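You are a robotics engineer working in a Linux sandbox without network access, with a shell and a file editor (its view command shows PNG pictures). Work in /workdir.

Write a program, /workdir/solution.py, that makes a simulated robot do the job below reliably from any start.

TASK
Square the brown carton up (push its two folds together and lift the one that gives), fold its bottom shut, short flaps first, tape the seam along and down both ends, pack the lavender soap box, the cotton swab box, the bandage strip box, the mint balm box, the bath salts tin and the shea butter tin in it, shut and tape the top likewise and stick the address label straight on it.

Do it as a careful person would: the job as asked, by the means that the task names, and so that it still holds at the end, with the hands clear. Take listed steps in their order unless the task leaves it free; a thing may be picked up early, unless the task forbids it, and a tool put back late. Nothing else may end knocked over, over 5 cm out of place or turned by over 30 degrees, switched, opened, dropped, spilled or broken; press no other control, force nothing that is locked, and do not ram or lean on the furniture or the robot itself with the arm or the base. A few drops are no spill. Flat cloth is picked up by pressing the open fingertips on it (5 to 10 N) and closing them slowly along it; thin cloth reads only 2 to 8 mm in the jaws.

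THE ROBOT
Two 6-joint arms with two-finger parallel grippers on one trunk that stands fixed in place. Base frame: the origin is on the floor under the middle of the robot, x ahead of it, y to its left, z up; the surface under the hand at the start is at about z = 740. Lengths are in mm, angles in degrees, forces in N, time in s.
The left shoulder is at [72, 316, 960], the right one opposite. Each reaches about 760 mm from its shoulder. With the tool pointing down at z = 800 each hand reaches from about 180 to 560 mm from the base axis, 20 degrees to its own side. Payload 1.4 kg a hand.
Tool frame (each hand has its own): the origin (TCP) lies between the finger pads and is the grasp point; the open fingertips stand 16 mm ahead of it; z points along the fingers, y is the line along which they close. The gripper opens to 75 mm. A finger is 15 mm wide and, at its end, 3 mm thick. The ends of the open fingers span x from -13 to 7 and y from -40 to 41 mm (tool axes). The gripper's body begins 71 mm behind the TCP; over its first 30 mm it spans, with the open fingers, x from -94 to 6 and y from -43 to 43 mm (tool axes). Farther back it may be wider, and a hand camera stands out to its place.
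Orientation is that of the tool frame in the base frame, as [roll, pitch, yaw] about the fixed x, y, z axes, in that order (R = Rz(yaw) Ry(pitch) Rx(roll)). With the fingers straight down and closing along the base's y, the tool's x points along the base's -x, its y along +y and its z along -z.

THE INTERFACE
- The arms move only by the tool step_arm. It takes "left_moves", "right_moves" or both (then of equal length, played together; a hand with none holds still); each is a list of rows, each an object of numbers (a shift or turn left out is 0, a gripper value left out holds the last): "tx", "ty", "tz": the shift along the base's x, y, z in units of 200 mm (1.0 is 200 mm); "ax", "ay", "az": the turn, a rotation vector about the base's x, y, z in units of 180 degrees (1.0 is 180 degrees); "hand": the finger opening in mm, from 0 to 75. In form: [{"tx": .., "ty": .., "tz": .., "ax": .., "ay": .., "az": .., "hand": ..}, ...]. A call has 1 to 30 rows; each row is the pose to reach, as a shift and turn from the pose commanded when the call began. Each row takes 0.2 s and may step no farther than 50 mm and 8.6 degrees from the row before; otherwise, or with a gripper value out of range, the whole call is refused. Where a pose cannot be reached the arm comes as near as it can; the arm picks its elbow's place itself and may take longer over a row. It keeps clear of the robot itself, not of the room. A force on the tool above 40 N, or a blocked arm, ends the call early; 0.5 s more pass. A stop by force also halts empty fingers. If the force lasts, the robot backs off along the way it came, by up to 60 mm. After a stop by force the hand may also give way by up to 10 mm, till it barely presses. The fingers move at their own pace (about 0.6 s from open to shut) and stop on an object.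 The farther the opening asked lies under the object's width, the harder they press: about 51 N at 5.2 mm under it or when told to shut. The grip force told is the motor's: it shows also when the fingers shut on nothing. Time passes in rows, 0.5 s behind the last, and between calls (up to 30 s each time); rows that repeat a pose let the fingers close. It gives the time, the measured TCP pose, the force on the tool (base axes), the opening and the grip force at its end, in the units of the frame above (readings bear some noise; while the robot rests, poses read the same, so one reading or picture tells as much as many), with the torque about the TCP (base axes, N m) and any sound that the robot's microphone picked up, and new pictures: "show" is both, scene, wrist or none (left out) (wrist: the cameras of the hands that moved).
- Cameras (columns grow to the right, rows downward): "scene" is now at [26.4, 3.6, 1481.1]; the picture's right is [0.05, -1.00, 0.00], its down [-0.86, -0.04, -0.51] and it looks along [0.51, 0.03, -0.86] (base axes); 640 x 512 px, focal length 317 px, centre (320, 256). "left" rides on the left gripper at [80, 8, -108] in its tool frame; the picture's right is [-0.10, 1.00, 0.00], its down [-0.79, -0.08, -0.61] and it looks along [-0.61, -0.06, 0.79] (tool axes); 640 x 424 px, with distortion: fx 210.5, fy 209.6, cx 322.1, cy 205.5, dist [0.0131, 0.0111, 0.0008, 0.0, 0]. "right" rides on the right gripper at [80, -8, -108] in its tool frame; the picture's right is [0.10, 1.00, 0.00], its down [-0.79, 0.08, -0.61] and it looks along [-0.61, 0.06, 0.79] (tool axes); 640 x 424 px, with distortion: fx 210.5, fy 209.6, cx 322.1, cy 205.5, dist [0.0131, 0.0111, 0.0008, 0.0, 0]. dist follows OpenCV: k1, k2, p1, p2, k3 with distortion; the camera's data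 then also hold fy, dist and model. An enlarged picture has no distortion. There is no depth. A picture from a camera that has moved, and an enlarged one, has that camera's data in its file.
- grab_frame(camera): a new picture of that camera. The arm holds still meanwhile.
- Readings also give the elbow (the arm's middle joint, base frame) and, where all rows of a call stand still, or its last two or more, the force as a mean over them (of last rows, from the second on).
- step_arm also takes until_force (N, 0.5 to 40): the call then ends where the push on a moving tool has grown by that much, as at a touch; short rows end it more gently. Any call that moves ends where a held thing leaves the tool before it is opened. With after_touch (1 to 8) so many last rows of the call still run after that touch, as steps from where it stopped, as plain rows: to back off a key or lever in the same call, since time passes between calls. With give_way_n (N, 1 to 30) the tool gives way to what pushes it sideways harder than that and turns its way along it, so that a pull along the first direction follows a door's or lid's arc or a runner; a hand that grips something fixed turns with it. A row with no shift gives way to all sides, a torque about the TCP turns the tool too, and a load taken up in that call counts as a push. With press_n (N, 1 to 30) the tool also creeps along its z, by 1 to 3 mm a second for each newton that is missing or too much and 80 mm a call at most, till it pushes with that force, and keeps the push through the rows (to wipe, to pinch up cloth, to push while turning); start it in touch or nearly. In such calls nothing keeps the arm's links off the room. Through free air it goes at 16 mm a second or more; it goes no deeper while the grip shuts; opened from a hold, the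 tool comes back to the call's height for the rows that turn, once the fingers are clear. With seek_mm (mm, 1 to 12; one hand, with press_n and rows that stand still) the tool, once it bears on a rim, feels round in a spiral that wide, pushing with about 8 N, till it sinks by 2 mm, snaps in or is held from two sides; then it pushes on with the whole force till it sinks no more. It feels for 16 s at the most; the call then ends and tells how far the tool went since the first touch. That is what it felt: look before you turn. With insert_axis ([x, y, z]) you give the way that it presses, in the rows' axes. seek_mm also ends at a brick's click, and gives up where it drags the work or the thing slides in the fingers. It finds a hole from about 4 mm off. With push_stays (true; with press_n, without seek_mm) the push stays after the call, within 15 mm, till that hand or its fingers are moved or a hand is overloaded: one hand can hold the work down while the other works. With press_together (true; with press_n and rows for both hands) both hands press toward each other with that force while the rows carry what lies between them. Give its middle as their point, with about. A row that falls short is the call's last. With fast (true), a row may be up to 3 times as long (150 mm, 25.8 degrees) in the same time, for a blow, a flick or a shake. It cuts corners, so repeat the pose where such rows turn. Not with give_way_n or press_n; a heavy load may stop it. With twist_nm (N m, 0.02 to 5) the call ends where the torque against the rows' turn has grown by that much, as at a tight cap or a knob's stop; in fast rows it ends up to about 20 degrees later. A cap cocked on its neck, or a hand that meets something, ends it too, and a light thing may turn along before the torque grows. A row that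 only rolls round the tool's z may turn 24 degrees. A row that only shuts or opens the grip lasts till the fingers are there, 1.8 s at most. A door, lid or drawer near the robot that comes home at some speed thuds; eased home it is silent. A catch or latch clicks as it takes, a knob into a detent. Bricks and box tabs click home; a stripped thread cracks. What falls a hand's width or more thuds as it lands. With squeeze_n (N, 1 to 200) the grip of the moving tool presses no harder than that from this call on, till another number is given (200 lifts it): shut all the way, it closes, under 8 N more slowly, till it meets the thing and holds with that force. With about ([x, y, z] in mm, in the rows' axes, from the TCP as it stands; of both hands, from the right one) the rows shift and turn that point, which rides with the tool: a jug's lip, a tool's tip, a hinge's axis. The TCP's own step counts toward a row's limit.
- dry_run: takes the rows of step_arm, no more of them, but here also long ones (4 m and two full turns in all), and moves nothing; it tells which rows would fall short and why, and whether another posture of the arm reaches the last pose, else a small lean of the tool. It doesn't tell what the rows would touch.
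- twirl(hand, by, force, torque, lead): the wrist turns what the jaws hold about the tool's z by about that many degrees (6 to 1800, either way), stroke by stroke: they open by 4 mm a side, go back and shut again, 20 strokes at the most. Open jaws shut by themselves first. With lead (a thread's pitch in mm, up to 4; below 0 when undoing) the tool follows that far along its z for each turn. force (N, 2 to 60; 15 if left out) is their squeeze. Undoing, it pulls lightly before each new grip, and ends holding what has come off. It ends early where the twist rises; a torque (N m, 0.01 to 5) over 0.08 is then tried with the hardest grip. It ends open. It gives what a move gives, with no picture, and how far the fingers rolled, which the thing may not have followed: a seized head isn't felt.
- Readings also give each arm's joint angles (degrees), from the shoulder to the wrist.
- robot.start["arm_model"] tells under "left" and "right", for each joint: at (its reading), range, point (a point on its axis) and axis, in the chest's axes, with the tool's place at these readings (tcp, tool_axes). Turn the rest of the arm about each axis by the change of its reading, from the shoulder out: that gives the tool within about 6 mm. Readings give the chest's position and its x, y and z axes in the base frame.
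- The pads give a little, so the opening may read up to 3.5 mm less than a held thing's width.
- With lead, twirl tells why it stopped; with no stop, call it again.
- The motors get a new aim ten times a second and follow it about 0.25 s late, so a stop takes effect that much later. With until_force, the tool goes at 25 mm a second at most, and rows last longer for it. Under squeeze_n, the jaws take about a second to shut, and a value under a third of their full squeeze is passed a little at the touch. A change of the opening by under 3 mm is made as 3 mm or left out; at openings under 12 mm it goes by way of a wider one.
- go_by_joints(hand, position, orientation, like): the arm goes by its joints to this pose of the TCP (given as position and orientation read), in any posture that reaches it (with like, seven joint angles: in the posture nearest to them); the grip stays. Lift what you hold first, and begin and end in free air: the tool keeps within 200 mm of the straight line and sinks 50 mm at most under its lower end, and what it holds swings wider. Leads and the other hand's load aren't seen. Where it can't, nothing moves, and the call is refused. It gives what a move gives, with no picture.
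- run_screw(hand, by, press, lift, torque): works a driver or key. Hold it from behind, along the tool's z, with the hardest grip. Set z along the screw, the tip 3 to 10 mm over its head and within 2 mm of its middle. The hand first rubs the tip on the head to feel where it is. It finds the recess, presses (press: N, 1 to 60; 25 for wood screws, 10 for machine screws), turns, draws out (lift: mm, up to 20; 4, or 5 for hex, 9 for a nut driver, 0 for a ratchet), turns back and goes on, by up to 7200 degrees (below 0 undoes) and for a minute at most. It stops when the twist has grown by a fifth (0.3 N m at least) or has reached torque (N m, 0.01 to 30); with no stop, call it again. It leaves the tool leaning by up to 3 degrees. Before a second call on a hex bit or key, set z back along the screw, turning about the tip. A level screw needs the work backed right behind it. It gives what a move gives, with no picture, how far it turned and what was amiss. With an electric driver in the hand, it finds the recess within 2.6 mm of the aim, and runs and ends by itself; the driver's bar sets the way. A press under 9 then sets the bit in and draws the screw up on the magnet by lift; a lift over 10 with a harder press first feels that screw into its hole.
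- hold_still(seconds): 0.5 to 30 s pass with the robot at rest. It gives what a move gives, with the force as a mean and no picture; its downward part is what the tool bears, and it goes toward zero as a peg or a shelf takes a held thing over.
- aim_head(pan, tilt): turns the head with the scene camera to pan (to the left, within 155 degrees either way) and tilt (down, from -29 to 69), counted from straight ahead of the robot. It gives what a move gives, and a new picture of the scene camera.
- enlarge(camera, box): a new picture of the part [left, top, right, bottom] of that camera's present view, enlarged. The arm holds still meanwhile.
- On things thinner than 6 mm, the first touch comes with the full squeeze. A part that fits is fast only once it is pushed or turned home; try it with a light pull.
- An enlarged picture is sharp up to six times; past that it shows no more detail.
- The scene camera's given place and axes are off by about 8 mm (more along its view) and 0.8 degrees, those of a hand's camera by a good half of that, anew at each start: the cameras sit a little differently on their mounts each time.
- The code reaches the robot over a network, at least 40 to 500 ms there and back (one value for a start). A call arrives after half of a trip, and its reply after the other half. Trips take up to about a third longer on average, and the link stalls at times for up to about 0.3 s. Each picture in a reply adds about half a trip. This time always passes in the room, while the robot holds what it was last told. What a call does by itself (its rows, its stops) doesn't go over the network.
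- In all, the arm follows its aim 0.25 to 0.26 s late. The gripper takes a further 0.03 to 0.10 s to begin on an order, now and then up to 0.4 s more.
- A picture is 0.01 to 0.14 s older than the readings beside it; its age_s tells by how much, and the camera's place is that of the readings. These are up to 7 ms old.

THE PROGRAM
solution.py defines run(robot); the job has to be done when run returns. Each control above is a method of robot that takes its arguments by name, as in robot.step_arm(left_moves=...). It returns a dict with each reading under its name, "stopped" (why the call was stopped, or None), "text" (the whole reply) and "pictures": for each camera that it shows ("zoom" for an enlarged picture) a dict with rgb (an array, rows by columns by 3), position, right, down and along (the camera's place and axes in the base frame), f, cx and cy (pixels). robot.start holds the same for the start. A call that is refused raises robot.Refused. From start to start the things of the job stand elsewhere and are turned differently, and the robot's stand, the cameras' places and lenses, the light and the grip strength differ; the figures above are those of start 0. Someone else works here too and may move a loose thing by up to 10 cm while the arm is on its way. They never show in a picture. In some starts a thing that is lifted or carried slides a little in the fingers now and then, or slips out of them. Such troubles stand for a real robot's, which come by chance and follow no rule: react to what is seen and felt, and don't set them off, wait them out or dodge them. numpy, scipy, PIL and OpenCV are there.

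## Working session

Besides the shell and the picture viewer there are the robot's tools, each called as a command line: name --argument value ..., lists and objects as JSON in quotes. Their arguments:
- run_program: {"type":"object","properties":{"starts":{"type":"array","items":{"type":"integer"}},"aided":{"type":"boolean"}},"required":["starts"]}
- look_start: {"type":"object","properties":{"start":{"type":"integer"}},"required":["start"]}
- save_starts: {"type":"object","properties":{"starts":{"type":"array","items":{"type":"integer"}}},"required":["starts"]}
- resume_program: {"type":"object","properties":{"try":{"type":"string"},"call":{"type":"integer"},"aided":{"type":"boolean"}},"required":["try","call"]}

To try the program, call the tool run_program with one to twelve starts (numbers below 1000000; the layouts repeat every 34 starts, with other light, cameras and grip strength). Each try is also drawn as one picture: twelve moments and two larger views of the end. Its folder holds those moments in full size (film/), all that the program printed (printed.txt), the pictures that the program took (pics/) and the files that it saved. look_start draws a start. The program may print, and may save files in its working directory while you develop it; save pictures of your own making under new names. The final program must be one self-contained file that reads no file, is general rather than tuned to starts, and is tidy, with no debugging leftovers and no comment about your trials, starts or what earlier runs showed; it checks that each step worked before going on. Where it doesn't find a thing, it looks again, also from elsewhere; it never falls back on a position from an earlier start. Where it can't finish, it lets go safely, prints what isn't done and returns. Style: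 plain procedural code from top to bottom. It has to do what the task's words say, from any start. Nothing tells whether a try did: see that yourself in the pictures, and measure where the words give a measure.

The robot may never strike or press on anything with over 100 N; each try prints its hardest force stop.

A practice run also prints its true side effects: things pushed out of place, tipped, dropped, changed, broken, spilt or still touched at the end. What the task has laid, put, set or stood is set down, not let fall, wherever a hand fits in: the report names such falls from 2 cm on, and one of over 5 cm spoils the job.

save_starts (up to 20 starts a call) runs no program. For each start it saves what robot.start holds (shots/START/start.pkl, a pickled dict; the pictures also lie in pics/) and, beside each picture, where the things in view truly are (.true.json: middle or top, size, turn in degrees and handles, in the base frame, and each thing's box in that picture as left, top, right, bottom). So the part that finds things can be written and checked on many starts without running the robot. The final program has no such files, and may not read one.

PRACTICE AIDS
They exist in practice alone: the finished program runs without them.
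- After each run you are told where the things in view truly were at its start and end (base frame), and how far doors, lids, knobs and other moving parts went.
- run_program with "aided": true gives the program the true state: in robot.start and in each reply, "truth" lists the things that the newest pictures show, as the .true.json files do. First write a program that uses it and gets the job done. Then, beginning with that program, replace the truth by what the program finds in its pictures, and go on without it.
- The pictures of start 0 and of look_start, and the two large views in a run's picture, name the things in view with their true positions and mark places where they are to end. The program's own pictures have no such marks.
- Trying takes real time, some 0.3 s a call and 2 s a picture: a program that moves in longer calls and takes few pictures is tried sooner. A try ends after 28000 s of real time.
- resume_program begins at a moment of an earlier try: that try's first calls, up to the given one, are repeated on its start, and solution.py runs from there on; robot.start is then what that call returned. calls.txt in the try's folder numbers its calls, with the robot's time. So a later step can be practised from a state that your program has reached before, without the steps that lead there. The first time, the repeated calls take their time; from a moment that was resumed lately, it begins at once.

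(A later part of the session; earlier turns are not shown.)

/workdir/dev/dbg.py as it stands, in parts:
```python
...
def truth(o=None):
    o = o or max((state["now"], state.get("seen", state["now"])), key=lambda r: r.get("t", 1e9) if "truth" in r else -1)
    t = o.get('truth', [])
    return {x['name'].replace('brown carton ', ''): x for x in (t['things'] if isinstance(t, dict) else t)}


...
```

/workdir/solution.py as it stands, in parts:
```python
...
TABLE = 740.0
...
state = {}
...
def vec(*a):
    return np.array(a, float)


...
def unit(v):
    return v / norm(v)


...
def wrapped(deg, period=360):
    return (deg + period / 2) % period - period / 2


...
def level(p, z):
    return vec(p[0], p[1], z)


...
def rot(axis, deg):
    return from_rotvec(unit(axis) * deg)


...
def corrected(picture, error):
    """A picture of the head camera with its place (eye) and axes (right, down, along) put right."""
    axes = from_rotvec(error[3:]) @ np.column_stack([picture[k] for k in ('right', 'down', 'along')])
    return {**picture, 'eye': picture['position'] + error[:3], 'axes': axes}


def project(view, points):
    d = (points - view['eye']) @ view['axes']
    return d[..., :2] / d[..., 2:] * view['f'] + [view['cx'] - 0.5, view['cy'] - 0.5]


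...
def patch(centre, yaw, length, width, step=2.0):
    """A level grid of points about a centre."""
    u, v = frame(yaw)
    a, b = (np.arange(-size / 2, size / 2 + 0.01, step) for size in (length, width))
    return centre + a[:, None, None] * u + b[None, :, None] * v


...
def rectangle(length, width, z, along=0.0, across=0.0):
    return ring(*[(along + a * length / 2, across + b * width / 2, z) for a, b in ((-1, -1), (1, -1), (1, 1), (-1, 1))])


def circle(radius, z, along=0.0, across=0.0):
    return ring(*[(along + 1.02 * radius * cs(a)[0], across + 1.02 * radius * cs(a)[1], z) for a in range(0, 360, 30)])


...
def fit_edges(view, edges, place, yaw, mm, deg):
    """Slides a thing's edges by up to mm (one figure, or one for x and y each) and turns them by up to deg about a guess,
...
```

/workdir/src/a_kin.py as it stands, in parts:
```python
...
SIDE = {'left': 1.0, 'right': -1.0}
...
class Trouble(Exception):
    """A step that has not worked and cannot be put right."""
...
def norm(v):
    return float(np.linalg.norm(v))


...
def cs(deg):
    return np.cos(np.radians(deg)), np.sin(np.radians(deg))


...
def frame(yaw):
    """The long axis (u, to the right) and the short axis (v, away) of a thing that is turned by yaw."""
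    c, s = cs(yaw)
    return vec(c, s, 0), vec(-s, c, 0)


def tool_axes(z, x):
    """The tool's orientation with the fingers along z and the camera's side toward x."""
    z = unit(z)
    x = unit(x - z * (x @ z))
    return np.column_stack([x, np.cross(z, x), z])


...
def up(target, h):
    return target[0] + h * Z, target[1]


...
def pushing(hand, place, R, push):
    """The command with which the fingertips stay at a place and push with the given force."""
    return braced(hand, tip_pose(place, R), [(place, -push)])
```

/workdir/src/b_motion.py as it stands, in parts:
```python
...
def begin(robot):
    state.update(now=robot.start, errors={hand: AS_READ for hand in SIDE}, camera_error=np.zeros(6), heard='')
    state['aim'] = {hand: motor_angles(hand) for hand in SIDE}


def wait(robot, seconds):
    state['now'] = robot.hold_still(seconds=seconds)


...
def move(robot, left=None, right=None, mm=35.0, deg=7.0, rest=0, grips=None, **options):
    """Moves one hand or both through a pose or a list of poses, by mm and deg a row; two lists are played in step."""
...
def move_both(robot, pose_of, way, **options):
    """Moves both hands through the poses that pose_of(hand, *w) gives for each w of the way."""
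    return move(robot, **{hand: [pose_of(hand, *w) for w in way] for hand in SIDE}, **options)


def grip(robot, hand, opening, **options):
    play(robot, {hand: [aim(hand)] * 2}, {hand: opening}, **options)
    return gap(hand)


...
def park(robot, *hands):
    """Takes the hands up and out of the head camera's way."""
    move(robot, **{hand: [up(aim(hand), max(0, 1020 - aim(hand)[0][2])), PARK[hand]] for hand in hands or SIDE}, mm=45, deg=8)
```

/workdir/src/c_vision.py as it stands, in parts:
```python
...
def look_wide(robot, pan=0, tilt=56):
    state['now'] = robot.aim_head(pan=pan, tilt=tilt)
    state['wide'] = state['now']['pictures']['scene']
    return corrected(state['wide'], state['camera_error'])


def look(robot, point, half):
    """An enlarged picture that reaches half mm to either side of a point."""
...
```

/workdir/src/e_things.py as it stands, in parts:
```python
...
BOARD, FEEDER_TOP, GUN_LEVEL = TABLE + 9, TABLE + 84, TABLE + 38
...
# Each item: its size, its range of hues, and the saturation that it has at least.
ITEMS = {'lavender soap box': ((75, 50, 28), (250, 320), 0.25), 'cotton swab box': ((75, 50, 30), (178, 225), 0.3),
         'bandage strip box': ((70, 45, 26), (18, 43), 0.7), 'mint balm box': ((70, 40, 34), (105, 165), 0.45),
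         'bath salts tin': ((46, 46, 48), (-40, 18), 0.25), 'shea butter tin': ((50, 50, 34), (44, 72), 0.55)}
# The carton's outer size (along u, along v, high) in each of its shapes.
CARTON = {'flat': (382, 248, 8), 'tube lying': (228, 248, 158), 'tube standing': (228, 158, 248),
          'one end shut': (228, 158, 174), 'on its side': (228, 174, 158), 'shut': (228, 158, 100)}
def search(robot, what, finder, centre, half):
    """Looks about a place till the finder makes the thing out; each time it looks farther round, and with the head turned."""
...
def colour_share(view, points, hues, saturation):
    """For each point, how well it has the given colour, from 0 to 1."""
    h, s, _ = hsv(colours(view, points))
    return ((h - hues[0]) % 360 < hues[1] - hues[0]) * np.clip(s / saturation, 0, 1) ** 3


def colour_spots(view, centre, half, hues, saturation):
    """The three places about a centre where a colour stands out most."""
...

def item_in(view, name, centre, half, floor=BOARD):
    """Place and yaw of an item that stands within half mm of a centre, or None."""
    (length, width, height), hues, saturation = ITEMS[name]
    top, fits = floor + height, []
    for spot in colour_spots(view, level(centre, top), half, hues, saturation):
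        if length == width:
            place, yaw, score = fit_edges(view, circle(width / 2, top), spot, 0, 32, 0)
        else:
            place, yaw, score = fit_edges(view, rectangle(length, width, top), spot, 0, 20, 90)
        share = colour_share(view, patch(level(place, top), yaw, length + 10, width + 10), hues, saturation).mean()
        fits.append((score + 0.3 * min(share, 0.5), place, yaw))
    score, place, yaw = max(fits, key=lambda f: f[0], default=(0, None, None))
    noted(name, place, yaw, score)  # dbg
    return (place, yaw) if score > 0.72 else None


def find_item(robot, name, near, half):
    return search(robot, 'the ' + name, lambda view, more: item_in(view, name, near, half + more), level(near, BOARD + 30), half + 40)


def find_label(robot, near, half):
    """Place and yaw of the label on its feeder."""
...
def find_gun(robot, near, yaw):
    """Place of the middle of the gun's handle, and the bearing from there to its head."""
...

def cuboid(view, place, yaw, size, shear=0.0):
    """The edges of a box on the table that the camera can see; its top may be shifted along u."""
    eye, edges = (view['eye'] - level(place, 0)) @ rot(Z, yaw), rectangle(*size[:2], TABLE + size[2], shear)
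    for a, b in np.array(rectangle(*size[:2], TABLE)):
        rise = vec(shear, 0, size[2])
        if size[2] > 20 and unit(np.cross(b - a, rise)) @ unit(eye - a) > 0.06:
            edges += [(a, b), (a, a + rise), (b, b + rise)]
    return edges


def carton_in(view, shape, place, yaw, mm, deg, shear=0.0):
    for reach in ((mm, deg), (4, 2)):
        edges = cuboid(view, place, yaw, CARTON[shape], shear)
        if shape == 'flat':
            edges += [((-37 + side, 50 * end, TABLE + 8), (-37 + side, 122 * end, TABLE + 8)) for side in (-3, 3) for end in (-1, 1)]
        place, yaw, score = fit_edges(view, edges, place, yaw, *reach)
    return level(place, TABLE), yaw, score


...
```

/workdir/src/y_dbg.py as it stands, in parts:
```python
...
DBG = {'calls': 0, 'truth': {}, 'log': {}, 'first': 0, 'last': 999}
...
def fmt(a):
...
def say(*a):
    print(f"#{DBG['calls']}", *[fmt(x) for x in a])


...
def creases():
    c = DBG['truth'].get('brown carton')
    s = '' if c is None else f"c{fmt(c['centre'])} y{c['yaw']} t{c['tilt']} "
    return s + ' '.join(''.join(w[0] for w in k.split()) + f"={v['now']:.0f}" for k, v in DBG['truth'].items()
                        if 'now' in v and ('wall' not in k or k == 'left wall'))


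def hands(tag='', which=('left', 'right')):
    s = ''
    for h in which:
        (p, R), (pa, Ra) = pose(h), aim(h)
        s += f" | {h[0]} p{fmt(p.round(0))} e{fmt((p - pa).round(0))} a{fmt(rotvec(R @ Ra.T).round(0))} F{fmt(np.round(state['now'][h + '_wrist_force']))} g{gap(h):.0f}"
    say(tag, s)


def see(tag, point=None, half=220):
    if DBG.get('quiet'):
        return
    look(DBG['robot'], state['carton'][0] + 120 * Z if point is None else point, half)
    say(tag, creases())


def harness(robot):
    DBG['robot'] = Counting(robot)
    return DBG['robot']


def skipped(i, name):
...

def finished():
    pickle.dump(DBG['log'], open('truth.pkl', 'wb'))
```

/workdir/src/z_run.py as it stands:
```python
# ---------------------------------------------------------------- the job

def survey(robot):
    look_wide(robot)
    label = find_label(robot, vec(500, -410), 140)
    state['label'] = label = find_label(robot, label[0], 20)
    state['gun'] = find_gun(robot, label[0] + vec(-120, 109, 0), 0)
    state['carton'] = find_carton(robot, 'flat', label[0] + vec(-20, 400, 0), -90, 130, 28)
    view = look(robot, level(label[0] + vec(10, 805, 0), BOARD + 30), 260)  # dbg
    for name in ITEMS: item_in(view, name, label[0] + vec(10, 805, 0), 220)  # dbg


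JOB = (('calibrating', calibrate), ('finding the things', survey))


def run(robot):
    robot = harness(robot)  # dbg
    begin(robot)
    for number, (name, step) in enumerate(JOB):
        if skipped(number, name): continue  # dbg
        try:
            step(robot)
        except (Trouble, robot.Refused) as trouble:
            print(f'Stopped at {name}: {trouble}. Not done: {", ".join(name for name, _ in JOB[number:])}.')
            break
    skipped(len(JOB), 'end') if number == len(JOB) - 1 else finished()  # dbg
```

View /workdir/pics/m.png

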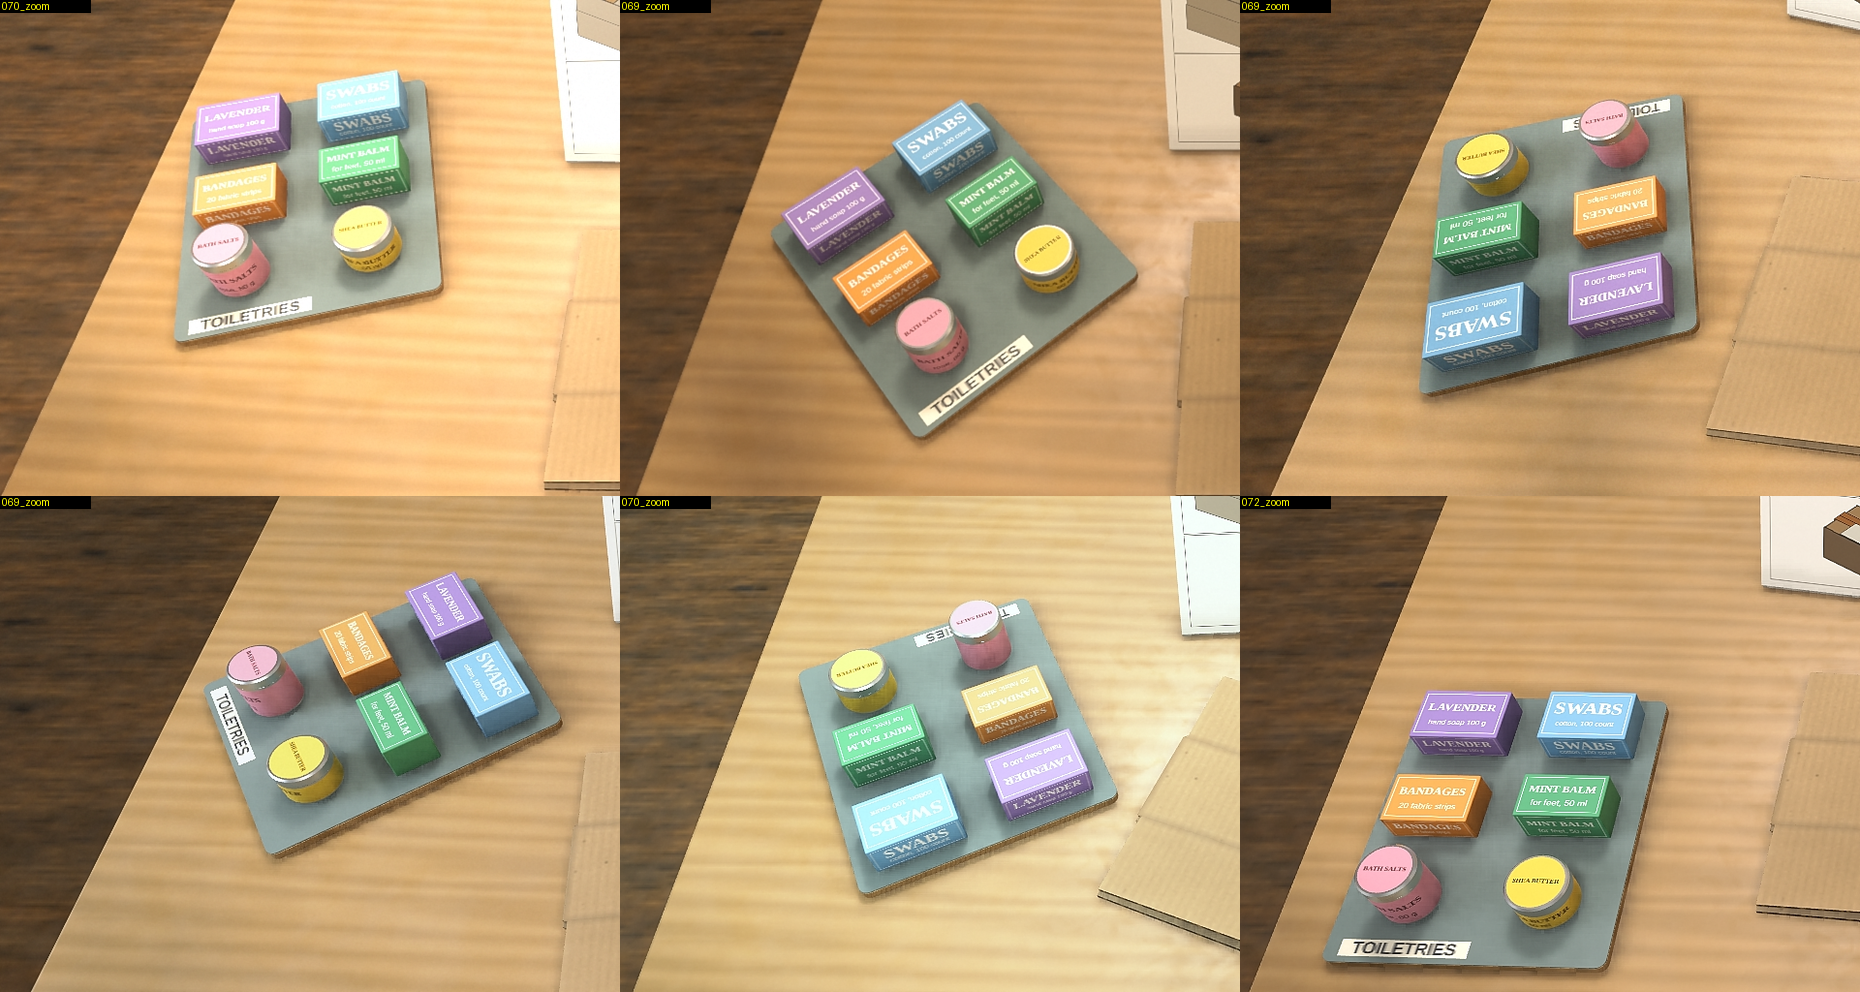

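```bash
cd /workdir/src; cat > t/lib.py <<'EOF'
import glob, pickle, json, sys, time, os
for f in sorted(glob.glob('/workdir/src/[a-x]_*.py')): exec(open(f).read())
exec(open('/workdir/src/y_dbg.py').read())
from PIL import Image
def load(d, ck=None):
    """zooms of a run by call number; state from its last checkpoint"""
    d = glob.glob(f'/workdir/runs/{d}*')[0]
    cks = sorted(glob.glob(d + '/ck*.pkl'), key=lambda f: int(f.split('ck')[-1][:-4]))
    if cks: state.update(pickle.load(open(cks[-1] if ck is None else f'{d}/ck{ck}.pkl', 'rb')))
    else:
        s = open(d + '/solution.py').read(); state.update(pickle.loads(base64.b64decode(eval(s.split("DBG['resume'] = ")[1].split('\n')[0]))))
    calls = [int(l.split()[0]) for l in open(d + '/calls.txt') if 'enlarge' in l]
    fs = sorted(glob.glob(d + '/pics/*_zoom.png'), key=lambda f: int(os.path.basename(f).split('_')[0]))
    log = pickle.load(open(d + '/truth.pkl', 'rb'))
    return dict(zip(calls[::-1], fs[::-1])), log
def view_of(f):
    p = {k: np.array(v) if isinstance(v, list) else v for k, v in json.load(open(f[:-3] + 'json')).items()}
    return corrected({**p, 'rgb': np.array(Image.open(f).convert('RGB'))}, state['camera_error'])
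def draw(im, view, edges, place, yaw, col=(0, 255, 0)):
    for e in edges: cv2.line(im, *[tuple(map(int, project(view, level(place, 0) + rot(Z, yaw) @ vec(*q)))) for q in e], col, 1)
def sheet(ims, cols=3, w=620):
    ims = [cv2.resize(m, (w, int(w * .8)), interpolation=cv2.INTER_AREA) for m in ims]
    ims += [ims[0] * 0] * (-len(ims) % cols)
    Image.fromarray(np.vstack([np.hstack(ims[i:i + cols]) for i in range(0, len(ims), cols)])).save('/workdir/pics/m.png')
EOF
cat > t/v.py <<'EOF'
#!/usr/bin/env python3
"""v.py RUN cols width calls...  (a-b ranges; none: last 12)"""
import sys, glob, os
from PIL import Image, ImageDraw
d = glob.glob(f'/workdir/runs/{sys.argv[1]}*')[0]; cols, w = int(sys.argv[2]), int(sys.argv[3])
calls = [int(l.split()[0]) for l in open(d + '/calls.txt') if 'enlarge' in l]
fs = sorted(glob.glob(d + '/pics/*_zoom.png'), key=lambda f: int(os.path.basename(f).split('_')[0]))
z = dict(zip(calls[::-1], fs[::-1]))
want = [c for a in sys.argv[4:] for c in range(int(a.split('-')[0]), int(a.split('-')[-1]) + 1) if c in z] or sorted(z)[-12:]
h = int(w * .8); W = Image.new('RGB', (cols * w, -(-len(want) // cols) * h))
for i, c in enumerate(want):
    m = Image.open(z[c]).convert('RGB').resize((w, h), Image.LANCZOS); dr = ImageDraw.Draw(m); dr.rectangle([0, 0, 30, 12], fill='black'); dr.text((2, 0), str(c), fill='yellow')
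    W.paste(m, (i % cols * w, i // cols * h))
W.save('/workdir/pics/m.png'); print(want)
EOF
chmod +x t/v.py
python3 - <<'EOF'
import re
s=open('/workdir/src/e_things.py').read()
a=s.index("ITEMS = {"); b=s.index("# The carton's outer size")
s=s[:a]+"""ITEMS = {'lavender soap box': ((75, 50, 28), (250, 320), 0.25), 'cotton swab box': ((75, 50, 30), (178, 225), 0.3),
         'bandage strip box': ((70, 45, 26), (15, 43), 0.75), 'mint balm box': ((70, 40, 34), (105, 165), 0.45),
         'bath salts tin': ((46, 46, 48), (-40, 15), 0.3), 'shea butter tin': ((50, 50, 34), (42, 72), 0.65)}
"""+s[b:]
a=s.index("def item_in"); b=s.index("def find_item")
s=s[:a]+'''def solid(view, place, yaw, size, floor, shear=0.0):
    """The edges of a standing box or tin that the camera can see; its top may be shifted along u."""
    foot = np.array(circle(size[0] / 2, floor) if size[0] == size[1] else rectangle(*size[:2], floor))
    eye, rise = (view['eye'] - level(place, 0)) @ rot(Z, yaw), vec(shear, 0, size[2])
    faces = [size[2] > 20 and unit(np.cross(b - a, rise)) @ unit(eye - a) > 0.06 for a, b in foot]
    return [*(foot + rise), *foot[faces], *[(a, a + rise) for i, (a, _) in enumerate(foot) if faces[i] != faces[i - 1]]]


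def item_in(view, name, centre, half, floor=BOARD):
    """Place and yaw of an item that stands within half mm of a centre, or None."""
    size, hues, saturation = ITEMS[name]
    fits = []
    for spot in colour_spots(view, level(centre, floor + 0.6 * size[2]), half, hues, saturation):
        for guess, turn in [(0, 0)] if size[0] == size[1] else [(yaw, 15) for yaw in range(0, 180, 30)]:
            place, yaw, score = fit_edges(view, solid(view, spot, guess, size, floor), spot, guess, 28, turn)
            share = np.mean([colour_share(view, patch(level(place, floor + h * size[2]), yaw, 0.7 * size[0], 0.7 * size[1]), hues, saturation)
                             for h in (0.2, 0.9)])
            fits.append((score * min(1, 0.7 + share), place, yaw, share))
    score, place, yaw, share = max(fits, key=lambda f: f[0], default=(0, None, None, 0))
    noted(name, place, yaw, score, share)  # dbg
    return (place, yaw) if score > 0.62 and share > 0.1 else None


'''+s[b:]
a=s.index("def cuboid"); b=s.index("def carton_in")
s=s[:a]+s[b:]
s=s.replace("cuboid(view, place, yaw, CARTON[shape], shear)","solid(view, place, yaw, CARTON[shape], TABLE, shear)")
open('/workdir/src/e_things.py','w').write(s)
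EOF
cat > t/items.py <<'EOF'
exec(open('/workdir/src/t/lib.py').read())
def noted(name,p,yaw,*s):
    t=DBG['truth'].get(name)
    print('   ',name[:4],'none' if p is None else fmt((p-t['centre'])[:2].round(0)),'' if 'tin' in name or p is None else round(wrapped(yaw-t['yaw'],180)),*[fmt(x) for x in s],end=';')
for n in (1,7,13,22,26,33):
    z,log=load(f'063_start{n}/'); DBG['truth']=log[59]; view=view_of(z[59]); t0=time.time()
    for name in ITEMS: item_in(view,name,state['label'][0]+vec(10,805,0),220)
    print(round(time.time()-t0,1))
cams=pickle.load(open('/tmp/cams.pkl','rb'))
for d,e in cams.items():
    log=pickle.load(open(d+'/cal.pkl','rb')); DBG['truth']=log['truth']; lab=vec(*log['truth']['address label']['centre'])
    for name in ITEMS: item_in(corrected(log['left'],e),name,lab+vec(10,805,0),220)
    print()
EOF
python3 t/items.py
```

```text
Traceback (most recent call last):
  File "/workdir/src/t/items.py", line 6, in <module>
    z,log=load(f'063_start{n}/'); DBG['truth']=log[59]; view=view_of(z[59]); t0=time.time()
          ~~~~^^^^^^^^^^^^^^^^^^
  File "<string>", line 11, in load
FileNotFoundError: [Errno 2] No such file or directory: '/workdir/runs/063_start1/film/solution.py'
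```

```bash
cd /workdir/src; python3 - <<'EOF'
for f in ('t/lib.py','t/v.py','mk.py'):
    s=open(f).read()
    s=s.replace("glob.glob(f'/workdir/runs/{d}*')[0]","(glob.glob(f'/workdir/runs/{d}') or glob.glob(f'/workdir/runs/{d}*'))[0]")
    s=s.replace("glob.glob(f'/workdir/runs/{sys.argv[1]}*')[0]","(glob.glob(f'/workdir/runs/{sys.argv[1]}') or glob.glob(f'/workdir/runs/{sys.argv[1]}*'))[0]")
    open(f,'w').write(s)
EOF
sed -i "s#063_start{n}/#063_start{n}#" t/items.py; python3 t/items.py
```

```text
    lave [-1 -2] 1 0.73 0.49;    cott [-2 -2] 1 0.66 0.23;    band [-2 -1] 0 0.62 0.12;    mint [-3 -2] 0 0.74 0.36;    bath [-3 -3]  0.67 0.41;    shea [-3 -2]  0.60 0.15;1.9
    lave [5 -3] -1 0.76 0.79;    cott [6 -3] 0 0.76 0.78;    band [6 -3] -1 0.80 0.44;    mint [5 -3] 0 0.77 0.59;    bath [4 -5]  0.63 0.66;    shea [4 -4]  0.68 0.61;1.0
    lave [-2 -3] -1 0.71 0.64;    cott [-2 -4] 0 0.72 0.58;    band [-2 -3] 0 0.78 0.53;    mint [-2 -3] 0 0.71 0.35;    bath [-2 -3]  0.64 0.76;    shea [-2 -3]  0.74 0.59;1.5
    lave [-3 0] 0 0.73 0.74;    cott [-2 -0] -1 0.75 0.71;    band [-3 0] 0 0.79 0.31;    mint [-3 -0] -1 0.78 0.55;    bath [-5 -2]  0.62 0.53;    shea [-5 -2]  0.67 0.54;1.6
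    lave [-1 -1] 1 0.78 0.81;    cott [-1 0] 0 0.77 0.77;    band [-1 0] 1 0.78 0.36;    mint [0 -0] 0 0.74 0.69;    bath [-2 -2]  0.67 0.55;    shea [-2 -1]  0.68 0.47;1.6
    lave [5 -0] 0 0.72 0.40;    cott [4 -1] 1 0.72 0.44;    band [4 -1] 0 0.60 0.07;    mint [4 -1] 0 0.76 0.67;    bath [3 -1]  0.64 0.39;    shea [2 -2]  0.62 0.30;1.1
    lave [-2 -2] 1 0.72 0.48;    cott [-1 -2] 1 0.66 0.23;    band [-1 -1] 0 0.62 0.13;    mint [-2 -1] 0 0.74 0.36;    bath [-3 -2]  0.68 0.41;    shea [-2 -2]  0.60 0.16;
    lave [-2 0] 1 0.78 0.75;    cott [-2 0] 1 0.75 0.74;    band [-2 0] 0 0.82 0.44;    mint [-2 -0] 0 0.78 0.55;    bath [-2 -1]  0.59 0.58;    shea [-3 -0]  0.70 0.58;
    lave [-5 -2] 1 0.77 0.78;    cott [-6 -2] 1 0.77 0.76;    band [-5 -3] 1 0.81 0.30;    mint [-4 -2] 1 0.80 0.60;    bath [-5 -3]  0.69 0.55;    shea [-6 -2]  0.75 0.40;
    lave [5 0] 1 0.79 0.75;    cott [5 0] 1 0.77 0.69;    band [5 0] 1 0.79 0.33;    mint [5 1] 1 0.77 0.60;    bath [2 -2]  0.65 0.50;    shea [4 -1]  0.63 0.52;
```

```bash
cd /workdir/src; python3 - <<'EOF'
s=open('e_things.py').read()
s=s.replace("score > 0.62 and share > 0.1","score > 0.52 and share > 0.04")
a=s.index("def carton_in")
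s=s[:a]+'''def carton_in(view, shape, box, mm, deg, shear=0.0):
    """The carton's place and yaw (a box) near a guess, and how well the shape fits."""
    place, yaw = box
    for reach in ((mm, deg), (4, 2)):
        edges = solid(view, place, yaw, CARTON[shape], TABLE, shear)
        if shape == 'flat':
            edges += [((-37 + side, 50 * end, TABLE + 8), (-37 + side, 122 * end, TABLE + 8)) for side in (-3, 3) for end in (-1, 1)]
        place, yaw, score = fit_edges(view, edges, place, yaw, *reach)
    return (level(place, TABLE), yaw), score


def view_carton(robot, shape, mm=50):
    return look(robot, state['carton'][0] + CARTON[shape][2] / 2 * Z, 0.6 * norm(CARTON[shape]) + mm)


def find_carton(robot, shape, mm=50, deg=16):
    """Looks where the carton has got to, and keeps that in mind."""
    def finder(view, more):
        box, score = carton_in(view, shape, state['carton'], mm + more / 2, deg + more / 5)
        noted(shape, *box, score)  # dbg
        return box if score > (0.4 if shape == 'flat' else 0.45) else None
    size = CARTON[shape]
    state['carton'] = search(robot, f'the carton ({shape})', finder, state['carton'][0] + size[2] / 2 * Z, 0.6 * norm(size) + mm)
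    return state['carton']


def spot(box, along=0.0, across=0.0, height=0.0):
    u, v = frame(box[1])
    return box[0] + along * u + across * v + height * Z


def partway(a, b, t):
    return a[0] + (b[0] - a[0]) * t, a[1] + (b[1] - a[1]) * t


def close_to(a, b, mm, deg):
    return norm((a[0] - b[0])[:2]) < mm and abs(wrapped(a[1] - b[1], 180)) < deg


'''
open('e_things.py','w').write(s)
EOF
cat > f_square.py <<'EOF'
# ---------------------------------------------------------------- squaring the carton up and turning it over

def leaning(hand, yaw, lean):
    """Fingers that point down and lean out to the hand's own side of the carton, the camera toward the robot."""
    v = frame(yaw)[1]
    return rot(v, -SIDE[hand] * lean) @ tool_axes(-Z, -v)


def slide_flat(robot):
    """Slides the flat carton under two fingertips to where both its folds have room."""
    def press(hand, t, height, down, drag=0):
        place = spot(partway(box, goal, t), 3 - 90 * SIDE[hand], -25, 12 + height)
        return pushing(hand, place, leaning(hand, -90, 35), drag * unit(goal[0] - box[0]) - down * Z)
    label = state['label'][0]
    goal = vec(min(490, label[0] + 15), label[1] + 418, TABLE), -90
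    for _ in range(4):
        box = find_carton(robot, 'flat', 130, 28)
        if close_to(box, goal, 14, 4):
            return
        move_both(robot, press, [(0, 170, 0), (0, 30, 0)], grips={'left': 0, 'right': 0})
        see('hover')  # dbg
        move_both(robot, press, [(0, -2, 0), (0, -2, 6)], mm=8)
        move_both(robot, press, [(t, -2, 6, 5) for t in np.linspace(0, 1, 5)] + [(1, -2, 6, 3)], mm=12, rest=1)
        hands('dragged')  # dbg
        move_both(robot, press, [(1, -3, 0), (1, 50, 0)], mm=12)
        park(robot)
        state['carton'] = goal
    raise Trouble('the flat carton does not slide')


def open_tube(robot, box, shift=115):
    """Pushes the two folds together, lifts the right one and bends the tube past square, so that it springs back to square."""
    u, v = frame(box[1])

    def left(off, height, lean, down=0, push=0, slide=0):
        return pushing('left', spot(box, slide - 191 - off, 0, height), leaning('left', box[1], lean), push * u - down * Z)

    def right(angle, push, slide=0, off=0):
        along = 35 + slide + off + 154 * cs(angle)[0] + np.interp(angle, [0, 90, 135], [2, 5, 24])
        height = 154 * cs(angle)[1] + np.interp(angle, [0, 40, 90, 135], [2, -8, -18, -16])
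        way = -rot(v, -angle * np.interp(angle, [90, 135], [0.2, 0.45])) @ u
        return pushing('right', spot(box, along, 0, height), leaning('right', box[1], np.interp(angle, [10, 60], [6, 20])), push * way)
    move(robot, left=[left(6, h, 22) for h in (120, 20)], right=[up(right(0, 0, off=12), h) for h in (120, 20)], grips={'left': 0, 'right': 0})
    move(robot, left=[left(6, 0, 22), left(6, -2, 22, 6)], right=right(0, 0, off=12), mm=6, rest=1)
    hands('down')  # dbg
    move(robot, right=right(0, 3, -8), mm=6)
    move(robot, left=left(6, -1, 22, 5, 23), right=right(0, 24, -8), mm=6, rest=1)
    hands('squeezed')  # dbg
    move(robot, right=right(9, 24, -8), mm=3, rest=1)
    hands('9'); see('9')  # dbg
    stages = ((20, 19), (35, 11), (50, 7), (68, 5))
    move(robot, left=[left(6, -1, 22, 5, f) for _, f in stages], right=[right(a, f, -8) for a, f in stages], mm=7, rest=1)
    hands('68'); see('68')  # dbg
    move(robot, left=[left(4, 14, 22, 0, 4), left(0, 14, 30, 0, 4, 0.6 * shift), left(0, 14, 55, 0, 4, shift)],
         right=[right(68, 4, -6), right(68, 4, 0.6 * shift), right(72, 4, shift)], mm=10, deg=4, rest=1)
    move(robot, left=left(2, 9, 55, 0, 6, shift), right=[right(a, 6, shift) for a in (75, 90, 105)], mm=8, rest=1)
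    move(robot, right=[right(a, 7, shift) for a in (120, 135)], mm=8, rest=1)
    hands('135'); see('135')  # dbg
    wait(robot, 8)
    move(robot, left=left(8, 10, 55, slide=shift), right=[right(120, 3, shift), right(100, 0, shift, 4), right(85, 0, shift, 20)], mm=10)
    move(robot, left=[left(40, 30, 55, slide=shift), left(110, 200, 40, slide=shift)], right=up(right(85, 0, shift, 60), 130))
    park(robot)
    state['carton'] = spot(box, shift - 77), box[1]


def square_up(robot):
    for _ in range(3):
        slide_flat(robot)
        open_tube(robot, state['carton'])
        view = view_carton(robot, 'tube lying')
        fits = {shear: carton_in(view, 'tube lying', state['carton'], 40, 12, shear) for shear in (-30, -15, 0, 15, 30, 60)}
        shear = max(fits, key=lambda shear: fits[shear][1])
        say('shear', shear, [100 * f[1] for f in fits.values()], creases()); noted('tube lying', *fits[shear][0], fits[shear][1])  # dbg
        if fits[shear][1] > 0.45:
            state['carton'] = fits[shear][0]
            return
    raise Trouble('the carton does not open')


def stand_up(robot, depth, goal):
    """The left hand takes the lying carton by its upper near flap and stands it on its far end, at the goal."""
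    box = state['carton']
    edges = (spot(box, 0, depth / 2), box[1]), (spot(goal, 0, -77), goal[1])

    def hold(t, turn, tool_turn, back=0, lift=0):
        edge, yaw = partway(*edges, t)
        u, v = frame(yaw)
        R = rot(u, -tool_turn) @ tool_axes(u + v, -u)
        return edge + rot(u, -turn) @ ((22 - depth) * v + 154 * Z - 15 * u) - back * R[:, 2] + lift * Z, R
    move(robot, left=[hold(0, 0, 24, 70, 70), hold(0, 0, 14, 55, 4)], grips={'left': 50}, rest=1)
    move(robot, left=hold(0, 0, 14, 0, 4), mm=12, rest=1)
    hands('at flap', ['left'])  # dbg
    held = grip(robot, 'left', 0, squeeze_n=30)
    hands('gripped', ['left']); see('gripped')  # dbg
    way = [hold(min(1, 1.4 * t), 86 * t, max(14, 86 * t), 0, 28 * min(1, 4 * t, 4.3 - 4 * t)) for t in np.linspace(0.1, 1, 10)]
    move(robot, left=way, mm=15, deg=4)
    move(robot, left=hold(1, 90, 86, 0, -5), mm=6, rest=1)
    state['carton'] = goal
    hands('down', ['left']); see('down')  # dbg
    grip(robot, 'left', 40)
    move(robot, left=hold(1, 90, 86, 70), mm=15)
    park(robot, 'left')


def closing_place():
    """Where the carton stands best for shutting it, clear of the card, the boards and the table's edge."""
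    label = state['label'][0]
    return vec(np.clip(470, label[0] - 100, label[0] - 5), max(-30, label[1] + 342), TABLE), -66


def stand_bottom_up(robot):
    stand_up(robot, 246, closing_place())
    find_carton(robot, 'tube standing')
    say('goal', *closing_place(), creases())  # dbg


EOF
cat > z_run.py <<'EOF'
# ---------------------------------------------------------------- the job

def survey(robot):
    look_wide(robot)
    label = find_label(robot, vec(500, -410), 140)
    state['label'] = label = find_label(robot, label[0], 20)
    state['gun'] = find_gun(robot, label[0] + vec(-120, 109, 0), 0)
    state['carton'] = level(label[0] + vec(-20, 400, 0), TABLE), -90


JOB = (('calibrating', calibrate), ('finding the things', survey), ('squaring the carton up', square_up),
       ('standing it bottom up', stand_bottom_up))


def run(robot):
    robot = harness(robot)  # dbg
    begin(robot)
    for number, (name, step) in enumerate(JOB):
        if skipped(number, name): continue  # dbg
        try:
            step(robot)
        except (Trouble, robot.Refused) as trouble:
            print(f'Stopped at {name}: {trouble}. Not done: {", ".join(name for name, _ in JOB[number:])}.')
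            break
    else: skipped(len(JOB), 'end')  # dbg
    finished()  # dbg
EOF
python3 - <<'EOF'
s=open('y_dbg.py').read()
s=s.replace("""def finished():
""","""def finished():
    if DBG.get('blind', True):
        DBG['robot'].aim_head(pan=120, tilt=-25)
""")
open('y_dbg.py','w').write(s)
EOF
./mk.py
```

```text
(no output)
```

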